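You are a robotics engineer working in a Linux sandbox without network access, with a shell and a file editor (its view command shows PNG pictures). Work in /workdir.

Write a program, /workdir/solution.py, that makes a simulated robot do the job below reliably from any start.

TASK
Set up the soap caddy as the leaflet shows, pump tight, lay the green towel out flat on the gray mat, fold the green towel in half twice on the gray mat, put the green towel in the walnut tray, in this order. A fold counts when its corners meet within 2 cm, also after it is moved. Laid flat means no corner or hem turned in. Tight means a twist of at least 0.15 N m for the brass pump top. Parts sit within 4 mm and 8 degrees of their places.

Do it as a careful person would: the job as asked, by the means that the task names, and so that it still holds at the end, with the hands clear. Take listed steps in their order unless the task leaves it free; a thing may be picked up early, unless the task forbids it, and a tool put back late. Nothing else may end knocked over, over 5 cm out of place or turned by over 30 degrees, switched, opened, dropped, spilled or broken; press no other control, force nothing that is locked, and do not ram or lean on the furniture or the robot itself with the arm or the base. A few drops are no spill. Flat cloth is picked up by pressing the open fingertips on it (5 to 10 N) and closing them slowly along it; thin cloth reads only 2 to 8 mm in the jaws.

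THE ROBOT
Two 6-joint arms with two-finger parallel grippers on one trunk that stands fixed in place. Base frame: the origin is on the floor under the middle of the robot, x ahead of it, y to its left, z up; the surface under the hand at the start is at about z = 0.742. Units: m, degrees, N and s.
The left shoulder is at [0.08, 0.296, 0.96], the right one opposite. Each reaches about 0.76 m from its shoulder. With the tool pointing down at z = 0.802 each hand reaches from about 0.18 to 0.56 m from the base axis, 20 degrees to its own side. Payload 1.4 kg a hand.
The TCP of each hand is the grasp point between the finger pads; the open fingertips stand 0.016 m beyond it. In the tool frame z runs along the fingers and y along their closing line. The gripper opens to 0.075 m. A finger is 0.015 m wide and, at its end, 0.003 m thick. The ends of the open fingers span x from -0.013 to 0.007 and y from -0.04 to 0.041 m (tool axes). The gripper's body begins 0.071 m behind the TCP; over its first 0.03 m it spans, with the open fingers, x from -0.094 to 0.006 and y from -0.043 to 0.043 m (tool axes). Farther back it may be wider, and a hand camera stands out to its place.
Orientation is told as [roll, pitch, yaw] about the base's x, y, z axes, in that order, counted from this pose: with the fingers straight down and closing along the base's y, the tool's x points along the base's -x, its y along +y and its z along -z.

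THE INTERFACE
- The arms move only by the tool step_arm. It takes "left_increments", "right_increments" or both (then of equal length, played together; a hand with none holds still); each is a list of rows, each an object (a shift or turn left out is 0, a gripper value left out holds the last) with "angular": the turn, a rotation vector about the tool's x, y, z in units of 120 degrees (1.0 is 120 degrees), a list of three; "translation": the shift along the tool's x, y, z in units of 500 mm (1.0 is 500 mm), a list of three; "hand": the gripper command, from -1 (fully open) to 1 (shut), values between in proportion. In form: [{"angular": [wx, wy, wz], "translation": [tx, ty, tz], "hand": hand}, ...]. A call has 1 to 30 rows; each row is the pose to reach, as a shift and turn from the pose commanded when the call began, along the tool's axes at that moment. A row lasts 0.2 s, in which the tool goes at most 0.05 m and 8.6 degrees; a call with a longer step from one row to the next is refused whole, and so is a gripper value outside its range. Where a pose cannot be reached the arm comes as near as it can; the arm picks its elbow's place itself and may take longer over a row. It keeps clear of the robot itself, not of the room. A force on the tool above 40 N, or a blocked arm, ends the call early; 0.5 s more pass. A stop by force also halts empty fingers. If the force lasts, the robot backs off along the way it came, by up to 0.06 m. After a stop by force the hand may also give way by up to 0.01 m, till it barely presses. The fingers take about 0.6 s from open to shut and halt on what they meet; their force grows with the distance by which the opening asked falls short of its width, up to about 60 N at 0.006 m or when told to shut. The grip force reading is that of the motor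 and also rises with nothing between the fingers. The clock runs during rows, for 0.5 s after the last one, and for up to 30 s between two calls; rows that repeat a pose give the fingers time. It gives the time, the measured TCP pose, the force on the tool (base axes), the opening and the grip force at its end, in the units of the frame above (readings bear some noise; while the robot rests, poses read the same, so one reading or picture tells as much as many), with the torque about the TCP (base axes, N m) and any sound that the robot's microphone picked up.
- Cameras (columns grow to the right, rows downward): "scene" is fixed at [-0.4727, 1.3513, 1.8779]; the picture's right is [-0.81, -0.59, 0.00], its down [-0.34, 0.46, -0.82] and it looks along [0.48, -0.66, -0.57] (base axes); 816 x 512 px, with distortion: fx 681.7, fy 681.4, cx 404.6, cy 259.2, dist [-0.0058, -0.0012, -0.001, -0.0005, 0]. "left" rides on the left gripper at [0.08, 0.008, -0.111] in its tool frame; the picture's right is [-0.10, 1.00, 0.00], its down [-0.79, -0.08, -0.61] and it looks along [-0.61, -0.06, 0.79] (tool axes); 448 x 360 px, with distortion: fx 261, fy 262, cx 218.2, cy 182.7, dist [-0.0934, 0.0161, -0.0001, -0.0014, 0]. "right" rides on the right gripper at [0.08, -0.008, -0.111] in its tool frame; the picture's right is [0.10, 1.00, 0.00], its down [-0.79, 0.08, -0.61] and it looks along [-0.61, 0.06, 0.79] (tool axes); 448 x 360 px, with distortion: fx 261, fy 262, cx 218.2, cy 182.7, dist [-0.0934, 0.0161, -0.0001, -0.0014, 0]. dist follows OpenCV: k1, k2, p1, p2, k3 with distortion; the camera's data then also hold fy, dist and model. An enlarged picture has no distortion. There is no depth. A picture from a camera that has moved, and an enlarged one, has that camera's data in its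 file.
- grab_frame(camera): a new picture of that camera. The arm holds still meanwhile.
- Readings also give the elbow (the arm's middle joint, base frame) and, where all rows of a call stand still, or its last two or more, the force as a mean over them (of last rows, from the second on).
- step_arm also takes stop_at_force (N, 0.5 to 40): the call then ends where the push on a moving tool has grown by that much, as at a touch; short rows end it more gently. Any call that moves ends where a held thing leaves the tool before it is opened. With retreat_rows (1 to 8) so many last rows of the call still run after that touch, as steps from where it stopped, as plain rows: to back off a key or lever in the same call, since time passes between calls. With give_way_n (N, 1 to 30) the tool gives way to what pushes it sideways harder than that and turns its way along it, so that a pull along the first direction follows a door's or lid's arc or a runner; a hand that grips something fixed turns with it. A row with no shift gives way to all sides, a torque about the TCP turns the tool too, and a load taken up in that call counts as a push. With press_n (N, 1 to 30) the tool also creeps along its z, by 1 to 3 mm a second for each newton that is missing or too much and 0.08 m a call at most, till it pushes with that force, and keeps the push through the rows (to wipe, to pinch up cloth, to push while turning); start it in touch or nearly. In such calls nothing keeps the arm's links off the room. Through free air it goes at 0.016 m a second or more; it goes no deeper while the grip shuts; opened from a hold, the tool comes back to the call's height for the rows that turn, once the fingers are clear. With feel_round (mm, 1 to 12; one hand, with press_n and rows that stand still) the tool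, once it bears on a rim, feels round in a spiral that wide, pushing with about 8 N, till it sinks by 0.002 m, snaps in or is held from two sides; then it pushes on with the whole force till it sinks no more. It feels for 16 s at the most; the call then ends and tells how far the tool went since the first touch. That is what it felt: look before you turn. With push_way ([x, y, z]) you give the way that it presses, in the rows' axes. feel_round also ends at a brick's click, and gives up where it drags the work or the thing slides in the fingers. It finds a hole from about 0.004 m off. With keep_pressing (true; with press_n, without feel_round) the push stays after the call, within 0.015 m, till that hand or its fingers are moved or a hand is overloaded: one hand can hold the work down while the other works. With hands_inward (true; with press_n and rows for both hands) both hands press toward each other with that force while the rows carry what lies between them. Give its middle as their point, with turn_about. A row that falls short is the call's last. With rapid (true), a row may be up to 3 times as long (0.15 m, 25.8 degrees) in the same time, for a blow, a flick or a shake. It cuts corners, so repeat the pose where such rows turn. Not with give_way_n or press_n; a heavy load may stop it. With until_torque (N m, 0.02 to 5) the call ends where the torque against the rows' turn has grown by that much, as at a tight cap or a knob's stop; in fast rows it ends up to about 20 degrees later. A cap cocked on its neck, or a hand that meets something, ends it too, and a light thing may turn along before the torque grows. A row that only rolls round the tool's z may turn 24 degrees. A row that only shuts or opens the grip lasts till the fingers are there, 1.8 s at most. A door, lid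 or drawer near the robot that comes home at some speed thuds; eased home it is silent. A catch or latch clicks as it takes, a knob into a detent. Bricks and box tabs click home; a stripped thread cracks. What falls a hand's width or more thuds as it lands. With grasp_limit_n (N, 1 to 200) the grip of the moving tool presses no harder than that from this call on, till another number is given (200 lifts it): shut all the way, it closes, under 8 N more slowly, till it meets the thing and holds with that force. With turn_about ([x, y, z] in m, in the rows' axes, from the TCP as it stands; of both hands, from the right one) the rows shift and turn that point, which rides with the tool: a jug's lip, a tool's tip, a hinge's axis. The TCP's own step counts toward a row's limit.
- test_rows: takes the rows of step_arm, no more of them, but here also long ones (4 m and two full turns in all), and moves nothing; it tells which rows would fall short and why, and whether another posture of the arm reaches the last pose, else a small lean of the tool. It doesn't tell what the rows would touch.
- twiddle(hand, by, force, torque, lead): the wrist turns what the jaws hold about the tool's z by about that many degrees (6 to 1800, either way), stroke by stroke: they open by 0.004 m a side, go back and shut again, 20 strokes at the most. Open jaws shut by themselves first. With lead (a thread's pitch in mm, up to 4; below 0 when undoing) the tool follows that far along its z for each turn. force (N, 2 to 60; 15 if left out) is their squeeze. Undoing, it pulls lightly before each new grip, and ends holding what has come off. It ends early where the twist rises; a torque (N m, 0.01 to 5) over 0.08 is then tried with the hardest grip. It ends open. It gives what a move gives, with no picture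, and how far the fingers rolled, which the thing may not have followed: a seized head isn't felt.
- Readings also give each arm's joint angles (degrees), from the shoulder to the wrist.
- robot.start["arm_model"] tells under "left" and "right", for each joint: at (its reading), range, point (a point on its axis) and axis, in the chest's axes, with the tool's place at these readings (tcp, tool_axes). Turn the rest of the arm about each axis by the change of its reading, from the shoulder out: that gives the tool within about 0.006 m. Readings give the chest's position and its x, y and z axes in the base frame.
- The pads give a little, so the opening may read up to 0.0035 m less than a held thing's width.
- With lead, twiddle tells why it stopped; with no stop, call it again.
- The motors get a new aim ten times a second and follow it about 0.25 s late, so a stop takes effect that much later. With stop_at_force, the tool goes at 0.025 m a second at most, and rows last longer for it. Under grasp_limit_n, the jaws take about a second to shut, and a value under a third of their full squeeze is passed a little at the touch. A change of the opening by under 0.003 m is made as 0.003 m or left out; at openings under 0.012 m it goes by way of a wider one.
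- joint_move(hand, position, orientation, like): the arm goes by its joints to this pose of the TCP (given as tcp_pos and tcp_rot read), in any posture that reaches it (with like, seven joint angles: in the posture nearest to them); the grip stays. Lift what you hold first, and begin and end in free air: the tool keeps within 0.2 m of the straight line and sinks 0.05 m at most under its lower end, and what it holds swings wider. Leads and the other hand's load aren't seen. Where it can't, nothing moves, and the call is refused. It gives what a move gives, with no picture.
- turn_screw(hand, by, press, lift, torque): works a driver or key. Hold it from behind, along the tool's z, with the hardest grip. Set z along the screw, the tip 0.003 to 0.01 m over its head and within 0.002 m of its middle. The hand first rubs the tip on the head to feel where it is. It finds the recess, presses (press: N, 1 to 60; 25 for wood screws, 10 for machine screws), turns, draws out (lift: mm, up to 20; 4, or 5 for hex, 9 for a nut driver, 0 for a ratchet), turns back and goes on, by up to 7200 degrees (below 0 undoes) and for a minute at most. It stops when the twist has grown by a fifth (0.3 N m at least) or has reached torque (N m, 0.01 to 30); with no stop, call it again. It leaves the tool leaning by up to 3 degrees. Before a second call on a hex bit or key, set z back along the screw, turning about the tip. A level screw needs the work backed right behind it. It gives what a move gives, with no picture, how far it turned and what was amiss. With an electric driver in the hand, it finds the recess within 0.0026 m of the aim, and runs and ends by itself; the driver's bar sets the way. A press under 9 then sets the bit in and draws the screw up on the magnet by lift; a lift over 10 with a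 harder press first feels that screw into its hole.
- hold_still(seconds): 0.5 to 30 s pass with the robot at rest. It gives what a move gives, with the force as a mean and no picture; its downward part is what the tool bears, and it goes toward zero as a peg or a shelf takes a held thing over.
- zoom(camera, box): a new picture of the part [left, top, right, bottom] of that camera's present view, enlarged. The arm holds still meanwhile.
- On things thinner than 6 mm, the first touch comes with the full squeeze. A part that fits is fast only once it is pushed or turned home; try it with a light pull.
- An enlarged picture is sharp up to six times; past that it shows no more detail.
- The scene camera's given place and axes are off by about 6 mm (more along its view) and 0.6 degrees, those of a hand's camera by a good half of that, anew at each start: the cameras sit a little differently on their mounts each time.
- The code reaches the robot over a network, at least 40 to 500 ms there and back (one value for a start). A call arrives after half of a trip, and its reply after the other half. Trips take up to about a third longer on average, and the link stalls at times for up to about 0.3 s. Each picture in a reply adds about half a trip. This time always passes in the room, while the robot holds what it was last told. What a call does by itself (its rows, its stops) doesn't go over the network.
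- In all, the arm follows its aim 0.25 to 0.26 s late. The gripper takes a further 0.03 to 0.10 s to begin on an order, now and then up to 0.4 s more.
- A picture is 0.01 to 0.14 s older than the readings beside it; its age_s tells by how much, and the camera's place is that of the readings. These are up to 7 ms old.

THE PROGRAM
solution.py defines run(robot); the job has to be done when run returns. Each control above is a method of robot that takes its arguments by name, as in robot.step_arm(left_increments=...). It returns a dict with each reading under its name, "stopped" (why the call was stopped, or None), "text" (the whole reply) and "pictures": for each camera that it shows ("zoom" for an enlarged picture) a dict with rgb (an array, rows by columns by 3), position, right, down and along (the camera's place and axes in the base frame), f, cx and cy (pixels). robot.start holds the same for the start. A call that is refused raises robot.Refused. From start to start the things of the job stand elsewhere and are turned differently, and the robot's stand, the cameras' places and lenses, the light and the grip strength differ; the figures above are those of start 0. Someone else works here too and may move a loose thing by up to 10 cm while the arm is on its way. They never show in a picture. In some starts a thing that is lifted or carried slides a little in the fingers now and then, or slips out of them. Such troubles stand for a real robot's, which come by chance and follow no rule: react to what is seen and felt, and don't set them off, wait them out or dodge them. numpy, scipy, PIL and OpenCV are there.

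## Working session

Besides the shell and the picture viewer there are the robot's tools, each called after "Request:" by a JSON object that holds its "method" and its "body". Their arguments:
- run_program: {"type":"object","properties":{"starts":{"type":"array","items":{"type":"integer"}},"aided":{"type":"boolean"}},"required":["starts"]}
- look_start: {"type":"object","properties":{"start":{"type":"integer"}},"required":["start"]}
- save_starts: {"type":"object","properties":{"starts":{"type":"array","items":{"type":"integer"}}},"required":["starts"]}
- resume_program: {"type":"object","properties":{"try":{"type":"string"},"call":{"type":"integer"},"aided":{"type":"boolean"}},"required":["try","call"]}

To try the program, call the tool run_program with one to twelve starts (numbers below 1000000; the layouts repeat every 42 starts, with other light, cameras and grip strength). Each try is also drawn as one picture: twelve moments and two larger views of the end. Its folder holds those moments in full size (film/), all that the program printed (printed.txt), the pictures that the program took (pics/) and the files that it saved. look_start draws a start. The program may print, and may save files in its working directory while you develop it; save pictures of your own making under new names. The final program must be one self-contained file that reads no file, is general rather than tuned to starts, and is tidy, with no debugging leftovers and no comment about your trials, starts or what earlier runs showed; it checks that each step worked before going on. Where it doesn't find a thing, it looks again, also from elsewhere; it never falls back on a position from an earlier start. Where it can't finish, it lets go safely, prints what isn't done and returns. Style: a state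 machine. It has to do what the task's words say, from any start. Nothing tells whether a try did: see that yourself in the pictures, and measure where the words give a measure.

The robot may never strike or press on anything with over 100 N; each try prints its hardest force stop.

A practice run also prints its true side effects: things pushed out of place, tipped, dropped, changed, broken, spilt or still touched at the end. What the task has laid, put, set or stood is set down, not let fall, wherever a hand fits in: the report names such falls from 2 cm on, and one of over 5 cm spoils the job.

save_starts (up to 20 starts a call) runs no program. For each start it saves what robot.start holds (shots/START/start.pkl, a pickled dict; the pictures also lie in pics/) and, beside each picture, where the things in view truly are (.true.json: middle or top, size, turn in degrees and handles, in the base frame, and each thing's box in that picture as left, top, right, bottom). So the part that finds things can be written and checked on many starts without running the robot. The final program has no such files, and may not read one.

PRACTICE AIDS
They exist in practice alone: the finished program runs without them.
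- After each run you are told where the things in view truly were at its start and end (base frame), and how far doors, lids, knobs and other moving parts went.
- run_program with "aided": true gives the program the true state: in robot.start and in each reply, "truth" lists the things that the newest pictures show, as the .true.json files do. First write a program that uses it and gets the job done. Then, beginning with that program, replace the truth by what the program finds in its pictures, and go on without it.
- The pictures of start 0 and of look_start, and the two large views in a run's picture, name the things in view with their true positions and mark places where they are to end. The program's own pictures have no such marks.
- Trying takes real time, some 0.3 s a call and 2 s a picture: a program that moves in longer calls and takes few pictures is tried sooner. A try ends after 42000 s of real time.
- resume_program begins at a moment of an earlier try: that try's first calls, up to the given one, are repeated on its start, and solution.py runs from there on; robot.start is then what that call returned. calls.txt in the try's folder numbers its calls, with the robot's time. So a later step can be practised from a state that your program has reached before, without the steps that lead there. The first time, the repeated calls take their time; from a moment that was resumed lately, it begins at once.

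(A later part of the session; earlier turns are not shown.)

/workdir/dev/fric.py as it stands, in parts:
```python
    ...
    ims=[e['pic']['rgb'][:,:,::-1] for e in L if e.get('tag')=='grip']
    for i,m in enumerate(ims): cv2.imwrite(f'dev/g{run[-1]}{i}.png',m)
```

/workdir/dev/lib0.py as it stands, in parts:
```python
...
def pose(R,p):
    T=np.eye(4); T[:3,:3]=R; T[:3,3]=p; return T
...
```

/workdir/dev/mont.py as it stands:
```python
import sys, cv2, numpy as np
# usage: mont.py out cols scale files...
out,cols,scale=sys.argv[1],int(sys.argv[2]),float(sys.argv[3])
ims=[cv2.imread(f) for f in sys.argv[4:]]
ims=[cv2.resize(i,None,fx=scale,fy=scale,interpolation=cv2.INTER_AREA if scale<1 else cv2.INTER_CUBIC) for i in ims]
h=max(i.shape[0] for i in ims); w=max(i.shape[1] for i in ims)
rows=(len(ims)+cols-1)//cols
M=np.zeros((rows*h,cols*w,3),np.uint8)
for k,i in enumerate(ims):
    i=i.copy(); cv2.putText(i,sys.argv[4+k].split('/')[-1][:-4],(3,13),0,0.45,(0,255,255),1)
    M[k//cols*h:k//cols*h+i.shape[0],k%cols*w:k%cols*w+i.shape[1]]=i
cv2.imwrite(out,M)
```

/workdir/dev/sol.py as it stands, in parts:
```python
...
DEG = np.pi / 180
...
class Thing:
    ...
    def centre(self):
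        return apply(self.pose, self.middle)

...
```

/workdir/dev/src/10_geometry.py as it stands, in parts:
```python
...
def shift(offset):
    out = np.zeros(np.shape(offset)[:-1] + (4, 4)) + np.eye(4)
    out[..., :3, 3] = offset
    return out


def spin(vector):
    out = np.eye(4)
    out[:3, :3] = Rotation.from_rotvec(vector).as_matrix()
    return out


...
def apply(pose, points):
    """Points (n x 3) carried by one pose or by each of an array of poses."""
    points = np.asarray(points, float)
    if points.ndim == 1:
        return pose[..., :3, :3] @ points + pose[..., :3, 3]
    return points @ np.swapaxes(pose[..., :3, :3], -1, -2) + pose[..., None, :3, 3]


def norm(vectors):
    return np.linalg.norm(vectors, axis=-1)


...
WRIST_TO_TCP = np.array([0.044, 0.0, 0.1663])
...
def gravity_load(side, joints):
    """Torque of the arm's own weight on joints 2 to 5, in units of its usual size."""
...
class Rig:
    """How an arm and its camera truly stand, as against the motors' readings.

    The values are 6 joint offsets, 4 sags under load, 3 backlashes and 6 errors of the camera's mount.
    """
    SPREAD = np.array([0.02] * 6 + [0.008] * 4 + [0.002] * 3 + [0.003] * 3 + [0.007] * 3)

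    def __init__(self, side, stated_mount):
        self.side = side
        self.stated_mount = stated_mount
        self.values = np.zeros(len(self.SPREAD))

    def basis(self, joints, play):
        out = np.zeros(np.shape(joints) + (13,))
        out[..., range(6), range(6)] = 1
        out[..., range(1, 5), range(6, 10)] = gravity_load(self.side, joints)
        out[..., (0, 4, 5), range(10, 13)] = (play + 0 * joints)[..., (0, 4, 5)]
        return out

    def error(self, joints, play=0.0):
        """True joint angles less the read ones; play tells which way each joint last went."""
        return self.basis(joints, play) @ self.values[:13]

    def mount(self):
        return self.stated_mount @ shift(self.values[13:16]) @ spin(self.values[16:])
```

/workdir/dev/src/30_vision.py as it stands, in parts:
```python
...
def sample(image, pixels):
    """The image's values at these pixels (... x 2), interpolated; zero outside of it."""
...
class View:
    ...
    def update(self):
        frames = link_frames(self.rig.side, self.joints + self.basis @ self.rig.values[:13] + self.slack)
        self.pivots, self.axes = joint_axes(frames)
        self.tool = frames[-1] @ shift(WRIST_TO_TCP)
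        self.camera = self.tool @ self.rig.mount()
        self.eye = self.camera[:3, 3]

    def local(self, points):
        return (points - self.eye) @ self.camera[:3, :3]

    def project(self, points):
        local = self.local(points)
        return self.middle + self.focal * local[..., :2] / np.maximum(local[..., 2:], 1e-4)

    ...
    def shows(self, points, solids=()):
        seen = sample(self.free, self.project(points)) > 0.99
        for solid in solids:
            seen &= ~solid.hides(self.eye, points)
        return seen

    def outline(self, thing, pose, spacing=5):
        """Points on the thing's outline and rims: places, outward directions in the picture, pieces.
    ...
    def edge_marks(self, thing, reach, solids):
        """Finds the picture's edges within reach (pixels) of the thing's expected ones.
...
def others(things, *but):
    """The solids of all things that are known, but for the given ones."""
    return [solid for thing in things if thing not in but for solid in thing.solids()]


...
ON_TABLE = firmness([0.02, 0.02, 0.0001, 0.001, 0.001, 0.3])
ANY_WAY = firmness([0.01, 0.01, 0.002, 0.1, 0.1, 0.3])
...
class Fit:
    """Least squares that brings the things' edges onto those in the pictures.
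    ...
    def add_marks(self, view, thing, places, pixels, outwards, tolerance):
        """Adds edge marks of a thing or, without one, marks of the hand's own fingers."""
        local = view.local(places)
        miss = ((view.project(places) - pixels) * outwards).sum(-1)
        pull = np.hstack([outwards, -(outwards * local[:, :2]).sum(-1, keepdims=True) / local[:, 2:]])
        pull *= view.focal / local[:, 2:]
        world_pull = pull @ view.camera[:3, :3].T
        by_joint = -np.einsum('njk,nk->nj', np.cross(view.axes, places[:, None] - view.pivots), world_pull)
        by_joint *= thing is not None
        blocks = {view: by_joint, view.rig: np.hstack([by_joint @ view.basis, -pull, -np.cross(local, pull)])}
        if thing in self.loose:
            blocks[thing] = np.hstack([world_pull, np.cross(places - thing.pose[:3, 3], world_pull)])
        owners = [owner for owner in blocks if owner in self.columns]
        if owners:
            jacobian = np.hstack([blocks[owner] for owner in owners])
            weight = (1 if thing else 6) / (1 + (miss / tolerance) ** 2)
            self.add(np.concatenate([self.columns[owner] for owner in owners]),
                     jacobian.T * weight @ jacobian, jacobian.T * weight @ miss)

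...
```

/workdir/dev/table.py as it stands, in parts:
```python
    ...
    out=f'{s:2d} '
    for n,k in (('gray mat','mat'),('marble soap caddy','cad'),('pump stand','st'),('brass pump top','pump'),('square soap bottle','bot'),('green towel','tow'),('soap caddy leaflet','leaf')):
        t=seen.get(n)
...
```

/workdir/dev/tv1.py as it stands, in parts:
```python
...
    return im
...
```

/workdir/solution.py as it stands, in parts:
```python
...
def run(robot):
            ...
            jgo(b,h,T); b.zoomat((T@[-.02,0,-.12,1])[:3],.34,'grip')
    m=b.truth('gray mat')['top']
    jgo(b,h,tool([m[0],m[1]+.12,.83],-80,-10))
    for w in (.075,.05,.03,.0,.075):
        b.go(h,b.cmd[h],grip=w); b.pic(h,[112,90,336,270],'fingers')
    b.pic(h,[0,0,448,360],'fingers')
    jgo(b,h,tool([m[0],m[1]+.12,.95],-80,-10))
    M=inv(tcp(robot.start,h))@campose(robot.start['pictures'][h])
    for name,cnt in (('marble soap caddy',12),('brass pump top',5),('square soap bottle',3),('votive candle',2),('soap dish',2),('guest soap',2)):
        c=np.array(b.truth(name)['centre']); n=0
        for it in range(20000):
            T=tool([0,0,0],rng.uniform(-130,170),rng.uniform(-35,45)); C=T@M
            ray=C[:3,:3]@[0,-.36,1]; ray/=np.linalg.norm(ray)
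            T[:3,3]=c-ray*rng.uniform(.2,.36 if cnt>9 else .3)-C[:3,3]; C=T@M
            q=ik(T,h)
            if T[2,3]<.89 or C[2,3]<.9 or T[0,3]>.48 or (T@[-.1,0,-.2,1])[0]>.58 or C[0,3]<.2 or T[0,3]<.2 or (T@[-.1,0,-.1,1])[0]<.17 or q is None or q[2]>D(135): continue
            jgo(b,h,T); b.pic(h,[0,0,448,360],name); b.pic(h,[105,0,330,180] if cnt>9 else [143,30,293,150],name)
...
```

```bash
    The anchors are sought in each picture by itself; those among them that are loose may move too.
    """
    marks = []
    for view, thing in itertools.product(views, anchors):
        tries = [raised(thing.pose, z) @ turn('z', a * DEG) for z in (-0.012, 0, 0.012) for a in (-6, -3, 0, 3, 6)]
        pose, score = best_pose([view], thing, tries, (), 0.039, 0.003)
        if score > 0.4:
            places, outwards, _ = view.outline(thing, pose, 20)
            seen = view.shows(places)
            marks.append((view, thing, apply(inverse(pose), places[seen]), view.project(places[seen]), outwards[seen]))
    if len(marks) < 4:
        raise Setback(f'the {rig.side} camera found too little to calibrate on')
    fit = Fit(views, {thing: ON_TABLE for thing in loose}, [t for t in anchors if t not in loose], anchors, [rig])
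    fit.solve(marks, 20)
    fit.solve(marks, 2)
    for view in views:
        view.free = view.beside_gripper()
    fit.run((6, 4, 2))


def attitudes(thing, tumbled):
    """The ways in which a thing may rest, each with the turns about the upright that tell it apart."""
    flat, quarter = np.eye(4), np.pi / 2
    if thing.name == 'pump':
        return [(turn('y', 101 * DEG) @ turn('z', roll * DEG), np.arange(0, 360, 12)) for roll in (80, 180, 280)]
    half_turn = np.arange(0, 180, 9)
    usual = {'bottle': half_turn[:10], 'stand': half_turn[:10], 'candle': [0]}.get(thing.name, half_turn)
    fallen = {'bottle': [turn('y', quarter)], 'candle': [turn('y', quarter)],
              'soap': [turn('y', quarter)], 'dish': [turn('y', quarter), turn('y', np.pi)]}
    return [(flat, usual)] + [(attitude, half_turn) for attitude in fallen.get(thing.name, []) if tumbled]


def seek(views, thing, scenery, low, high, tumbled=False):
    """Looks for a thing on the table between these corners; sets its pose and gives the evidence."""
    solids = others(scenery, thing)
    size = np.ptp(thing.points, axis=0)
    heights = {'pump': [0.015], 'bottle': [0.07] + [0.04] * tumbled}.get(thing.name, [0.9 * size[2]])
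    width = 0.03 if thing.name == 'pump' else size[:2].mean()
    spots = [spot for height in heights
             for spot in Chart(low, high, TABLE + height, 0.004).patches(views, thing.colour, width, 3, solids)]
    best = (0.0, None)
    for spot in spots:
        near = sorted((v for v in views if v.shows(spot[None], solids)[0]), key=lambda v: norm(v.eye - spot) / v.focal)
        for attitude, yaws in attitudes(thing, tumbled) if near else ():
            rest = thing.resting(attitude)
            if thing.name == 'pump':
                rest = shift(-apply(rest, UP * 0.015) * [1, 1, 0]) @ rest
            poses = shift(spot * [1, 1, 0]) @ yawed(rest, np.array(yaws) * DEG)
            pose, score = best_pose(near[:4], thing, poses, solids, max(0.015, width / 6), 0.003)
            if score > max(0.15, 0.7 * best[0]):
                thing.pose = pose
                Fit(near, {thing: ON_TABLE}, (), scenery, known_cameras=True).run((8, 4, 2) if width > 0.1 else (4, 2))
                best = max(best, (evidence(near, thing, thing.pose, solids)[0], thing.pose), key=lambda b: b[0])
        if best[0] > 0.6:
            break
    thing.pose = best[1]
    return best[0]


E
cat > dev/build.py <<'E'
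import glob,sys
# build.py [dev_tail.py] : concatenates the modules (and the recorder with a dev entry point)
s=''.join(open(f).read() for f in sorted(glob.glob('/workdir/dev/src/*.py')))
open('/workdir/dev/sol.py','w').write(s)
if len(sys.argv)>1 and sys.argv[1]!='lib':
    if sys.argv[1]!='final': s+=open('/workdir/dev/rec.py').read()+open(sys.argv[1]).read()
    open('/workdir/solution.py','w').write(s.rstrip()+'\n')
E
cat > dev/tv1.py <<'E'
import sys,pickle,time; sys.path.insert(0,'dev')
from sol import *
import lib0
np.set_printoptions(precision=2,suppress=True,linewidth=170)
def draw(view,things,k=2):
    im=cv2.resize(np.clip(view.rgb[:,:,::-1]*(.6+.4*view.free[...,None]),0,255).astype(np.uint8),None,fx=k,fy=k,interpolation=cv2.INTER_CUBIC)
    for t in things:
        if t.pose is None: continue
        P,_,_=view.outline(t,t.pose); P=P[view.shows(P,others(things,t))]
        for u in view.project(P): cv2.circle(im,tuple(np.round((u+.5)*k-.5).astype(int).tolist()),1,(0,255,0),-1)
    return im
def load(run):
    s=int(run.split('start')[1]); L=pickle.load(open(f'runs/{run}/log.pkl','rb')); st=pickle.load(open(f'shots/{s}/start.pkl','rb'))
    rig=Rig('left',inverse(lib0.tcp(st,'left'))@stated_camera(st['pictures']['left']))
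    V=[]; q=lib0.joints(st,'left'); play=np.zeros(6); wood=None
    for e in L:
        if e['kind']=='move': q2=lib0.joints(e['r'],'left'); play=np.clip(play+(q2-q)/.003,-1,1); q=q2
        elif e['cam']=='left' and e['tag']!='fingers':
            v=View(e['pic'],rig,play,e['r']['left_grip_width'],wood); v.tag=e['tag']; V.append(v); wood=v.wood
    tr={t['name']:t for e in L if e['kind']=='pic' for t in e['truth']}
    return rig,V,tr
if __name__=='__main__':
    run=sys.argv[1]; t0=time.time(); rig,V,tr=load(run); print('load',time.time()-t0)
    W=[v for v in V if v.focal<300][:26]; print(np.array([v.wood for v in V[:6]]).ravel())
    T=make_things(); A=list(T.values())
    sp=Chart((.2,-.2),(.7,.7),.762,.005).patches(W[:8],WHITE,.13,3); print(sp)
    T['caddy'].pose=shift([*sp[0][:2],TABLE])
    sp=Chart((.1,-.4),(.8,.5),.742,.005).patches(W,GRAY,.33,1); print(sp)
    T['mat'].pose=shift([.005,-.305,0])@T['caddy'].pose
    calibrate(rig,W,[T['caddy'],T['mat']],[T['caddy'],T['mat']]); print('cal',time.time()-t0,rig.values*1e3)
    for n in ('bottle','candle','stand','dish','soap','pump'):
        print(n,round(seek(W,T[n],A,(.12,.1),(.8,.8)),2),round(time.time()-t0,1),end='; ')
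    if run.endswith('3'):
        T['pump'].pose=best_pose(W,T['pump'],raised(T['stand'].pose,.04)@turn('z',np.arange(0,360,10)*DEG),[],.003,.003)[0]
    K=[t for t in A if t.pose is not None]
    for v in V: v.update(); v.free=v.beside_gripper()
    Fit(V,{t:ON_TABLE if t.name!='pump' else ANY_WAY for t in K},(),K,[rig]).run((6,4,3,2,2)); print('\nfit',time.time()-t0,rig.values*1e3,'slack',np.std([v.slack for v in V],0)*1e3)
    for t in K:
        g=[x for n,x in tr.items() if n.endswith(t.name) or (t.name=='pump' and n.endswith('top'))][0]
        print(t.name,(t.centre()-g.get('centre',g.get('top')))*1e3,round(bearing(t.pose[:3,0])/DEG,1),g['yaw'],round(np.arccos(t.pose[2,2])/DEG,1))
    pickle.dump((rig,V,T),open(f'dev/fit_{run}.pkl','wb'))
E
python3 dev/build.py; python3 dev/tv1.py 008_start1;  python3 dev/tv1.py 008_start3
```

```text
load 0.8709774017333984
[0.16 0.28 4.65 0.16 0.29 4.67 0.17 0.29 4.66 0.17 0.3  4.58 0.16 0.29 4.62 0.17 0.29 4.56]
[array([0.34, 0.37, 0.76]), array([0.45, 0.7 , 0.76]), array([0.7 , 0.24, 0.76])]
[array([0.34, 0.09, 0.74])]
cal 6.6118857860565186 [  2.33  -0.67  -4.61 -27.8   35.5  -31.03   2.56   1.8    2.72  -5.27  -2.25   0.44   0.22  -1.93   0.34   5.35   0.8   -0.28  -3.3 ]
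bottle 0.56 7.5; candle 0.81 8.3; stand 0.73 9.2; dish 0.77 9.9; soap 0.62 11.0; pump 0.65 12.9; 
fit 16.514060020446777 [  3.22  -8.81   6.54 -33.85  36.54 -30.03   7.09   0.77   4.98  -7.36  -3.1   -0.96   0.17  -1.95   0.37   4.42   0.89  -0.71  -2.75] slack [1.15 1.43 0.94 1.59 2.4  1.39]
mat [ 4.15 -5.22 -1.04] -0.3 -90.0 0.0
caddy [ 6.22 -4.76  0.01] -0.3 -90.0 0.0
bottle [ 7.48 -3.87  0.25] 68.3 -21.0 0.1
candle [ 7.46 -5.42 -0.17] -0.1 24.0 0.0
dish [ 6.91 -4.05  0.  ] 88.2 -1.0 0.0
soap [ 5.92 -3.68  0.14] 80.7 -9.0 0.0
stand [ 7.29 -5.02  0.  ] -0.5 -90.0 0.0
pump [ 7.77 -4.9   1.32] 39.5 40.0 101.8
load 0.5023932456970215
[0.2  0.38 5.02 0.21 0.39 4.97 0.21 0.37 5.14 0.21 0.38 4.97 0.21 0.39 4.95 0.21 0.38 4.96]
[array([0.34, 0.41, 0.76]), array([0.7 , 0.31, 0.76]), array([0.38, 0.1 , 0.76])]
[array([0.35, 0.18, 0.74])]
cal 4.984920024871826 [ 3.49 -2.3  -1.17 -4.82 29.25 21.38  2.21  2.08  6.17 -2.4  -2.62 -0.68  0.25 -1.72 -2.53 -1.01 -3.47 -0.94  3.1 ]
bottle 0.66 5.6; candle 0.89 6.3; stand 0.27 7.4; dish 0.78 8.1; soap 0.53 9.2; pump 0.17 11.8; 
fit 15.695197343826294 [ 5.27 -1.02 -2.09 -8.08 30.07 22.23  3.38  2.31  1.89 -0.71 -2.68  0.06 -0.16 -1.76 -2.83 -1.13 -4.54 -0.01  1.45] slack [1.47 1.13 0.97 1.54 1.98 1.03]
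mat [ 0.62 -1.85 -1.03] -0.0 -90.0 0.0
caddy [ 1.19 -1.05 -0.03] 0.0 -90.0 0.0
bottle [ 1.8  -1.27  0.33] 46.8 -43.0 0.1
candle [ 1.42 -1.33  0.06] 2.3 -90.0 0.0
dish [ 1.15 -1.06 -0.16] 20.3 -70.0 0.1
soap [ 1.02 -0.59  0.06] 60.9 151.0 0.0
stand [-1.22 -1.15 -0.05] 72.5 -107.0 0.0
pump [ 1.38 -0.68 -0.23] -12.7 -17.0 0.8
```

```bash
cd /workdir; cat > dev/ed.py <<'E'
def ed(f,*pairs):
    p='/workdir/dev/src/'+f if not f.startswith('/') else f; s=open(p).read()
    for a,b in zip(pairs[::2],pairs[1::2]):
        assert s.count(a)==1,(s.count(a),a)
        s=s.replace(a,b)
    open(p,'w').write(s)
def cut(f,a,b,new):
    """replace from the start of a up to (not including) b"""
    p='/workdir/dev/src/'+f; s=open(p).read(); assert s.count(a)==1,(s.count(a),a)
    i=s.index(a); j=s.index(b,i+len(a)) if b else len(s)
    open(p,'w').write(s[:i]+new+s[j:])
E
cd dev; python3 - <<'E'
from ed import *
ed('10_geometry.py','''    The values are 6 joint offsets, 4 sags under load, 3 backlashes and 6 errors of the camera's mount.
''','''    The values are 6 joint offsets, 4 sags under load, 3 backlashes, 6 errors of the camera's mount
    and 8 of length (the base's place, the two long links, the tool's place).
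''','[0.003] * 3 + [0.007] * 3)','[0.003] * 3 + [0.007] * 3\n                      + [0.006] * 3 + [0.002] * 2 + [0.004] * 3)',
'''    def mount(self):''','''    @staticmethod
    def stretch(frames):
        """The directions in which the errors of length move the tool."""
        return np.hstack([np.eye(3), frames[1][:3, 2:3], frames[2][:3, 2:3], frames[5][:3, :3]])

    def tool(self, frames):
        return shift(self.stretch(frames) @ self.values[19:]) @ frames[-1] @ shift(WRIST_TO_TCP)

    def mount(self):''','spin(self.values[16:])','spin(self.values[16:19])')
ed('30_vision.py','self.tool = frames[-1] @ shift(WRIST_TO_TCP)','self.tool, self.stretch = self.rig.tool(frames), self.rig.stretch(frames)',
'''        blocks = {view: by_joint, view.rig: np.hstack([by_joint @ view.basis, -pull, -np.cross(local, pull)])}
''','''        by_length = world_pull @ view.stretch * (thing is not None)
        by_rig = np.hstack([by_joint @ view.basis, -pull, -np.cross(local, pull), by_length])
        blocks = {view: by_joint, view.rig: by_rig}
''')
E
cd ..; cat > dev/tv2.py <<'E'
from tv1 import *
import sol
for run in ('008_start1','008_start3'):
    rig,V,T=pickle.load(open(f'dev/fit_{run}.pkl','rb')); K=[t for t in T.values() if t.pose is not None]
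    c=np.round((T['caddy'].pose[:3,3]-[0,.01,.74])/.05)*.05+[0,.01,.74]; d=c-T['caddy'].pose[:3,3]
    for t in K: t.pose=shift(d)@t.pose
    T['caddy'].pose=shift(c); rig.values[19:22]+=d
    for v in V: v.update()
    Fit(V,{t:ON_TABLE if t.name!='pump' else ANY_WAY for t in K if t.name!='caddy'},[T['caddy']],K,[rig]).run((4,3,2,2))
    print(np.split(rig.values*1e3,[6,10,13,19]),'slack',np.std([v.slack for v in V],0)*1e3)
    for t in K:
        R={}
        for v in V:
            if v.focal<300: continue
            P,U,N,n=v.edge_marks(t,4,others(K,t)); X=apply(t.pose,P); r=((U-v.project(X))*N).sum(-1)*v.local(X)[:,2]/v.focal*1e3
            for p,x in zip(P,r):
                k=[i for i,rr in enumerate(t.rims) if norm(rr[:3]-p)<1e-6]
                key=('rim',k[0]//10 if t.name=='dish' else int(k[0]>39)+int(k[0]>67)) if k else ('z',int(np.round(p[2]*1e3/8)*8) if t.name in('pump','bottle') else int(p[2]>t.middle[2]), int(p[0]>.016 and t.name=='pump'))
                R.setdefault(key,[]).append(x)
        print(t.name,t.centre()*1e3,{k:round(float(np.median(x)),1) for k,x in sorted(R.items()) if len(x)>8})
    S=[[v for v in V if v.focal>300 and v.tag==n][0] for n in ('brass pump top','square soap bottle','soap dish','guest soap')]
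    for i,v in enumerate(S): cv2.imwrite(f'dev/g{run[-1]}{i}.png',draw(v,K))
E
python3 dev/build.py; rm dev/g*.png; (python3 dev/tv1.py 008_start1 &  python3 dev/tv1.py 008_start3; wait) | grep -A1 '^cal\|^caddy'; python3 dev/tv2.py; python3 dev/mont.py dev/a.png 4 .45 dev/g??.png
```

```text
cal 5.289155006408691 [  6.53  62.54  19.2  -54.37  22.63  28.6   -4.57   8.83  -0.58   3.43  -3.58  -1.2   -0.65  -5.69   5.39   1.5   51.19  24.05   7.81   0.94  -2.23  40.78   1.69  -3.35
 -86.36 -77.73 -13.4 ]
--
caddy [-4.92 -5.98  0.02] 0.7 -90.0 0.0
candle [69.25 76.01  0.  ] -15.7 -90.0 0.0
--
cal 5.616220951080322 [  2.23 -59.07 -27.2   84.22  34.89 -33.25   3.95 -16.88  -9.64 -39.42  -2.93   1.97   1.3   -1.19   0.85   6.54   4.61  -4.46  -6.69   4.86  -2.09 -74.11 -10.19   6.25
 -93.56   0.83  18.11]
--
caddy [11.61 -5.34 -0.03] -0.2 -90.0 0.0
bottle [ 9.25 58.84 -0.01] 66.0 -21.0 0.0
[array([ -8.01, -63.02, -28.07,  83.58,  31.66, -40.12]), array([ -2.07, -14.32,  -8.16, -40.67]), array([-4.78,  2.55,  0.53]), array([-1.83,  2.25,  6.79, 14.4 , -0.48, -5.36]), array([-10.22,   3.24, -63.04,  -9.43,   7.9 , -90.53,   0.2 ,  15.68])] slack [1.24 0.32 0.52 1.12 1.51 0.44]
mat [351.85  55.62 741.03] {('z', 0, 0): -0.1, ('z', 1, 0): -0.2}
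caddy [350. 360. 751.] {('rim', 0): -0.1, ('rim', 1): -0.1, ('rim', 2): 0.2, ('z', 0, 0): 0.1, ('z', 1, 0): -0.0}
bottle [238.39 627.57 785.02] {('z', 72, 0): -0.1}
candle [564.52 514.61 765.02] {('z', 0, 0): -0.4, ('z', 1, 0): -0.1}
dish [251.87 526.24 749.04] {('rim', 3): 1.0, ('z', 0, 0): 0.3, ('z', 1, 0): -0.1}
[array([ -2.78,  53.83,  19.84, -43.32,  28.19,  29.76]), array([ 1.1 ,  5.64,  0.31, -0.11]), array([-2.18, -1.87, -1.2 ]), array([-5.52,  5.79,  1.62, 53.98, 22.84,  7.9 ]), array([  5.85, -15.8 ,  31.89,   2.02,  -2.91, -80.97, -68.22, -13.93])] slack [0.9  0.38 0.63 1.11 0.75 0.37]
mat [347.42 104.07 740.98] {('z', 0, 0): -0.1, ('z', 1, 0): -0.3}
caddy [350. 410. 751.] {('rim', 0): -0.1, ('rim', 1): 0.1, ('rim', 2): 0.0, ('z', 0, 0): -0.5, ('z', 1, 0): 0.0}
candle [311.97 600.9  764.99] {('z', 0, 0): -2.3}
dish [756.9  220.34 748.98] {}
soap [278.64 738.73 750.98] {}
stand [633.08 481.83 759.98] {('z', 0, 0): 0.7, ('z', 1, 0): -0.2}
pump [622.47 480.52 784.03] {('z', 0, 0): 0.6, ('z', 16, 0): 0.1, ('z', 40, 0): -0.2, ('z', 48, 0): -0.2}
```

View /workdir/dev/a.png

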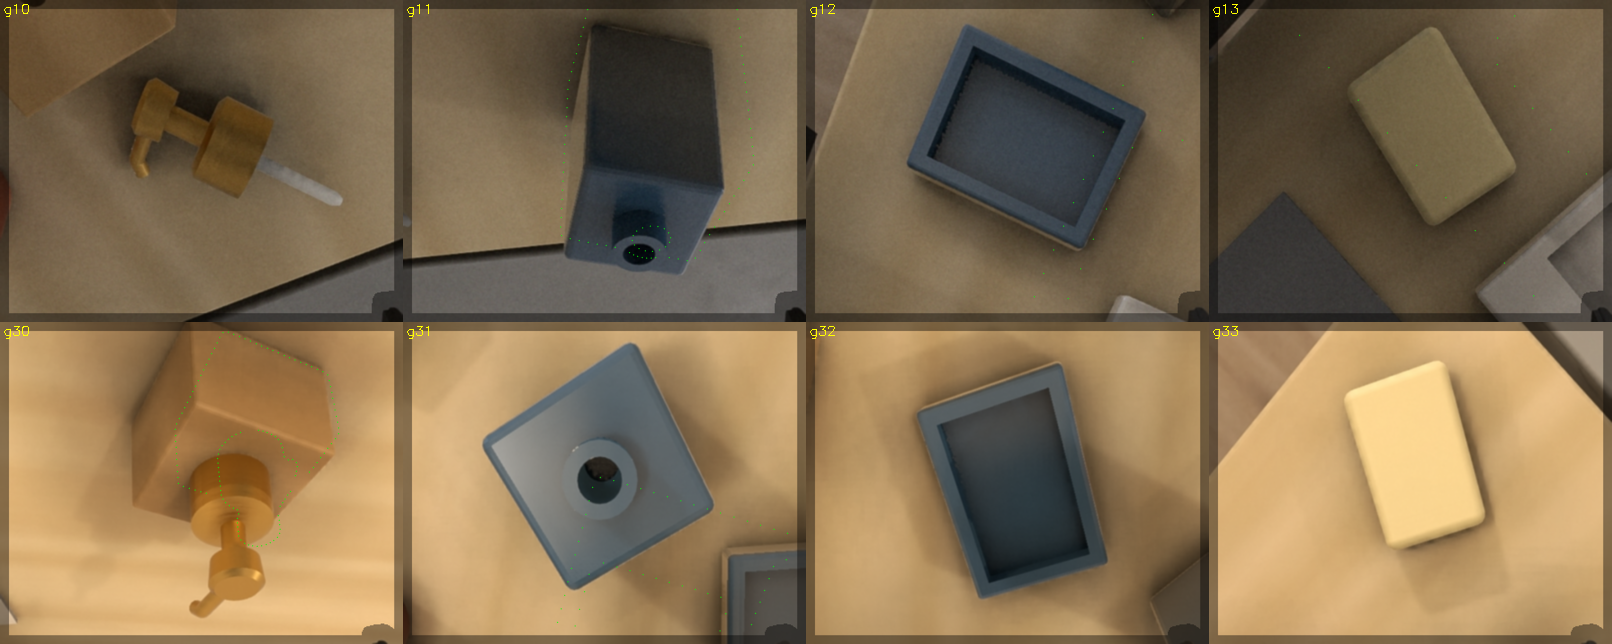

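```bash
cd /workdir; sed -i 's/by_length = world_pull/by_length = -world_pull/' dev/src/30_vision.py; sed -i 's/,1,(0,255,0),-1)/,k,(0,255,0),-1)/' dev/tv1.py; export OMP_NUM_THREADS=1; python3 dev/build.py; rm dev/g*.png; (python3 dev/tv1.py 008_start1 &  python3 dev/tv1.py 008_start3; wait) | grep -A1 '^cal\|^caddy'; python3 dev/tv2.py; python3 dev/mont.py dev/a.png 4 .45 dev/g??.png
```

```text
cal 5.957571506500244 [  2.2   -5.11   3.74 -28.64  34.09 -29.1    3.61   0.02   4.28  -5.73  -2.14   0.26  -0.59  -1.85   0.03   7.87  -0.82  -0.22  -3.48  -3.06   1.53  -1.62   1.42   0.66
   2.82  -0.01  -2.95]
--
caddy [ 4.5  -3.14 -0.01] -0.2 -90.0 0.0
bottle [ 5.4  -2.54  0.37] 68.4 -21.0 0.1
--
cal 5.460953950881958 [ 2.95 -6.84  5.11 -7.72 27.83 18.77  3.74  1.72  6.37 -2.01 -2.45 -0.78 -0.49 -1.59 -2.8   1.36 -4.99 -2.2   4.76 -1.45  1.05 -1.02  1.15  0.43  2.67  0.42 -2.59]
bottle 0.69 6.0; candle 0.91 6.7; stand 0.24 7.6; dish 0.77 8.5; soap 0.54 10.1; pump 0.32 13.1; 
--
caddy [-1.65 -0.27 -0.02] 0.1 -90.0 0.0
bottle [-1.2  -0.39  0.32] 46.8 -43.0 0.0
[array([  8.88,  -9.99,   9.78, -29.72,  36.37, -28.22]), array([ 6.82, -3.1 ,  5.84, -7.32]), array([-3.07, -0.93, -0.47]), array([-1.92,  0.32,  7.82,  1.19,  0.37, -4.  ]), array([-5.43,  3.19, -2.  , -0.02, -0.38,  2.5 , -0.09, -3.51])] slack [0.93 1.27 0.88 1.55 2.25 1.27]
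mat [354.55  54.53 740.97] {('z', 0, 0): -0.0, ('z', 1, 0): 0.0}
caddy [350. 360. 751.] {('rim', 0): 0.0, ('rim', 1): -0.1, ('rim', 2): -0.1, ('z', 0, 0): -0.2, ('z', 1, 0): 0.2}
bottle [240.18 562.18 785.55] {('rim', 0): -0.1, ('z', 0, 0): -0.0, ('z', 72, 0): 0.1}
candle [496.48 535.2  764.74] {('z', 0, 0): -0.0, ('z', 1, 0): 0.0}
dish [223.11 466.05 748.96] {('rim', 0): 0.4, ('rim', 1): 0.4, ('rim', 2): 0.5, ('rim', 3): 0.6, ('z', 0, 0): -0.2, ('z', 1, 0): -0.0}
soap [224.91 319.41 751.09] {('z', 0, 0): 0.1, ('z', 1, 0): 0.1}
stand [399.43 483.05 759.99] {('z', 0, 0): 0.2, ('z', 1, 0): 0.1}
pump [382.75 568.91 765.98] {('z', -32, 0): 0.1, ('z', -24, 0): 0.1, ('z', -16, 0): 0.2, ('z', -8, 0): 0.2, ('z', 0, 0): -0.0, ('z', 8, 0): -0.2, ('z', 16, 0): -0.3, ('z', 24, 0): 0.1, ('z', 32, 0): 0.2, ('z', 32, 1): -0.2, ('z', 40, 0): 0.4, ('z', 40, 1): -0.2, ('z', 48, 0): 0.2}
[array([ 5.06, -1.74,  1.81, -5.16, 30.01, 19.2 ]), array([ 2.42, -0.66,  3.04,  2.76]), array([-2.57,  0.48, -0.74]), array([-1.59, -2.64,  1.44, -3.96, -2.07,  4.46]), array([-1.81,  0.5 , -0.29,  2.08,  0.77,  2.3 ,  0.45,  0.16])] slack [1.97 1.16 1.01 1.77 2.4  1.02]
mat [354.3  104.2  740.97] {('z', 0, 0): -0.2, ('z', 1, 0): -0.0}
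caddy [350. 410. 751.] {('rim', 0): 0.0, ('rim', 1): -0.1, ('rim', 2): -0.1, ('z', 0, 0): -0.2, ('z', 1, 0): 0.2}
bottle [317.81 603.92 785.44] {('rim', 0): -0.1, ('z', 0, 0): 0.0, ('z', 8, 0): -0.2, ('z', 16, 0): -0.2, ('z', 24, 0): -0.2, ('z', 72, 0): 0.0}
candle [236.27 512.84 765.07] {('z', 0, 0): -0.0, ('z', 1, 0): 0.1}
dish [413.16 559.07 748.75] {('rim', 0): 0.4, ('rim', 1): 0.2, ('rim', 2): 0.3, ('rim', 3): 0.5, ('z', 0, 0): -0.0, ('z', 1, 0): -0.0}
soap [204.79 641.85 751.16] {('z', 0, 0): 0.0, ('z', 1, 0): 0.1}
stand [524.4  529.11 759.87] {('z', 0, 0): 0.1, ('z', 1, 0): 0.3}
pump [533.47 527.08 784.2 ] {('z', 0, 0): -0.3, ('z', 8, 0): -0.0, ('z', 16, 0): 0.2, ('z', 24, 0): -0.3, ('z', 32, 1): -0.2, ('z', 40, 0): -0.0, ('z', 40, 1): -0.2, ('z', 48, 0): 0.2}
```

View /workdir/dev/a.png

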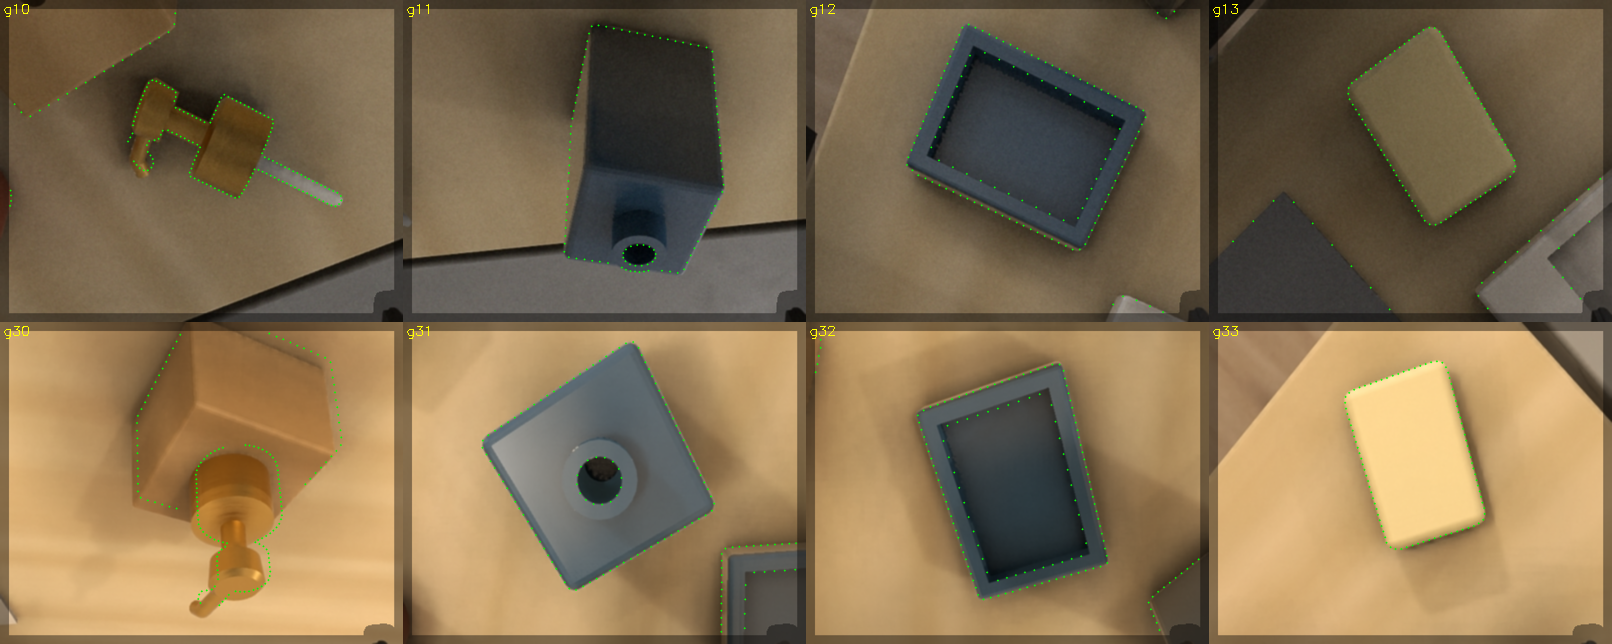

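```bash
cd /workdir; cat > dev/tv3.py <<'E'
from tv1 import *
for run in ('008_start1','008_start3'):
    rig,V,T=pickle.load(open(f'dev/fit_{run}.pkl','rb')); K=[t for t in T.values() if t.pose is not None]
    p=T['pump'].pose; print('pump z-row',p[2],np.arctan2(p[2,1],-p[2,0])/DEG)
    for t in K:
        C=[]
        for v in V:
            if v.focal>300: continue
            P,N,n=v.outline(t,t.pose); k=v.shows(P,others(K,t))&(n==0); C.append(sample(v.hue,v.project(P[k])-3*N[k])-v.wood)
        C=np.vstack(C); print(t.name.ljust(7),*np.percentile(C,[10,50,90],axis=0),((C>t.colour[0])&(C<t.colour[1])).mean(0))
    W=[v for v in V if v.focal<300]; g=np.array([gravity_load('left',v.joints) for v in W]); s=np.array([v.slack+v.basis@rig.values[:13] for v in W])*1e3
    for j in (3,4): o=np.argsort(g[:,j-1]); print(j,g[o,j-1].round(1),(s[o,j]-s[:,j].mean()).round())
E
python3 dev/tv3.py
```

```text
pump z-row [ 0.98 -0.01 -0.21  0.76] -179.67945362733585
mat     [-0.14 -0.27 -0.5 ] [-0.12 -0.25 -0.37] [-0.11 -0.23 -0.21] [0.99 0.99 0.99]
caddy   [-0.11 -0.22 -0.18] [-0.1  -0.21  0.2 ] [-0.07 -0.17  0.33] [0.97 0.93 0.9 ]
bottle  [-0.33 -0.42 -1.05] [-0.12 -0.17 -0.57] [-0.03 -0.05 -0.18] [0.4  0.39 0.99]
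candle  [ 0.41  0.09 -1.02] [ 0.48  0.14 -0.46] [ 0.51  0.22 -0.31] [1.   1.   0.97]
dish    [-0.34 -0.43 -1.17] [-0.27 -0.38 -0.48] [-0.07 -0.11 -0.29] [0.7  0.67 0.98]
soap    [-0.04  0.03 -0.43] [-0.03  0.05 -0.08] [-0.02  0.07  0.04] [0.87 0.97 0.56]
stand   [ 0.07  0.1  -0.69] [ 0.09  0.14 -0.23] [ 0.11  0.18 -0.11] [0.98 1.   0.9 ]
pump    [ 0.11  0.33 -0.71] [ 0.15  0.45 -0.55] [ 0.2   0.58 -0.28] [0.99 0.98 0.98]
3 [-1.2 -0.9 -0.8 -0.8 -0.8 -0.7 -0.6 -0.6 -0.5 -0.5 -0.2 -0.2 -0.1 -0.1 -0.1 -0.   0.   0.1  0.1  0.1  0.2  0.2  0.3  0.4  0.8  0.9] [-3. -5. -4. -3. -3. -3. -3. -0. -3.  0.  1.  0.  1.  1.  1.  3.  1.  3.  2.  1.  2.  3.  2.  1.  0.  6.]
4 [-0.6 -0.6 -0.4 -0.4 -0.4 -0.3 -0.2 -0.1 -0.1 -0.1 -0.1 -0.  -0.  -0.   0.   0.1  0.2  0.2  0.3  0.3  0.3  0.4  0.4  0.5  0.8  0.8] [ 3.  2.  2.  6.  3.  1.  2.  2. -2. -0.  4.  0.  3. -1. -2. -5.  1.  2.  2. -6.  2. -3.  2. -6. -5. -8.]
pump z-row [0.01 0.01 1.   0.78] 120.12232278415027
mat     [-0.11 -0.27 -0.46] [-0.1  -0.25 -0.29] [-0.1  -0.24 -0.1 ] [0.99 0.99 1.  ]
caddy   [-0.1  -0.23 -0.16] [-0.08 -0.22  0.22] [-0.04 -0.16  0.37] [0.9 0.9 0.9]
bottle  [-0.31 -0.42 -0.75] [-0.15 -0.27 -0.45] [-0.02 -0.09 -0.25] [0.45 0.45 1.  ]
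candle  [ 0.37  0.07 -0.96] [ 0.46  0.12 -0.5 ] [ 0.5   0.18 -0.21] [0.99 1.   0.99]
dish    [-0.31 -0.41 -0.94] [-0.23 -0.35 -0.59] [-0.07 -0.14 -0.43] [0.58 0.61 1.  ]
soap    [-0.12 -0.02 -0.44] [-0.06  0.01  0.21] [0.03 0.13 0.35] [0.48 0.83 0.68]
stand   [ 0.07  0.06 -0.81] [ 0.11  0.14 -0.45] [ 0.14  0.23 -0.22] [0.97 0.91 0.8 ]
pump    [ 0.13  0.31 -1.08] [ 0.21  0.53 -0.63] [ 0.3   0.86 -0.36] [0.89 0.98 1.  ]
3 [-1.  -0.8 -0.8 -0.7 -0.7 -0.5 -0.4 -0.3 -0.2 -0.2 -0.1 -0.1 -0.1 -0.1 -0.1 -0.   0.1  0.1  0.1  0.2  0.3  1.3  1.4  1.5  1.5  2. ] [-5. -5. -4. -4. -5. -2. -3. -0. -1. -0.  1.  0. -1. -0.  1. -0.  1.  1.  0.  1.  2.  4.  3.  5.  5.  6.]
4 [-0.6 -0.5 -0.3 -0.3 -0.2 -0.2 -0.2 -0.1 -0.1 -0.1 -0.  -0.  -0.   0.   0.   0.1  0.1  0.3  0.4  0.5  0.5  0.5  0.6  0.6  0.7  0.7] [-0.  0. -2. -1.  1.  0.  1. -1. -1. -1. -2.  0. -1. -2.  2. -3. -0.  3. -2.  5.  2. -1.  1. -3. -1.  4.]
```

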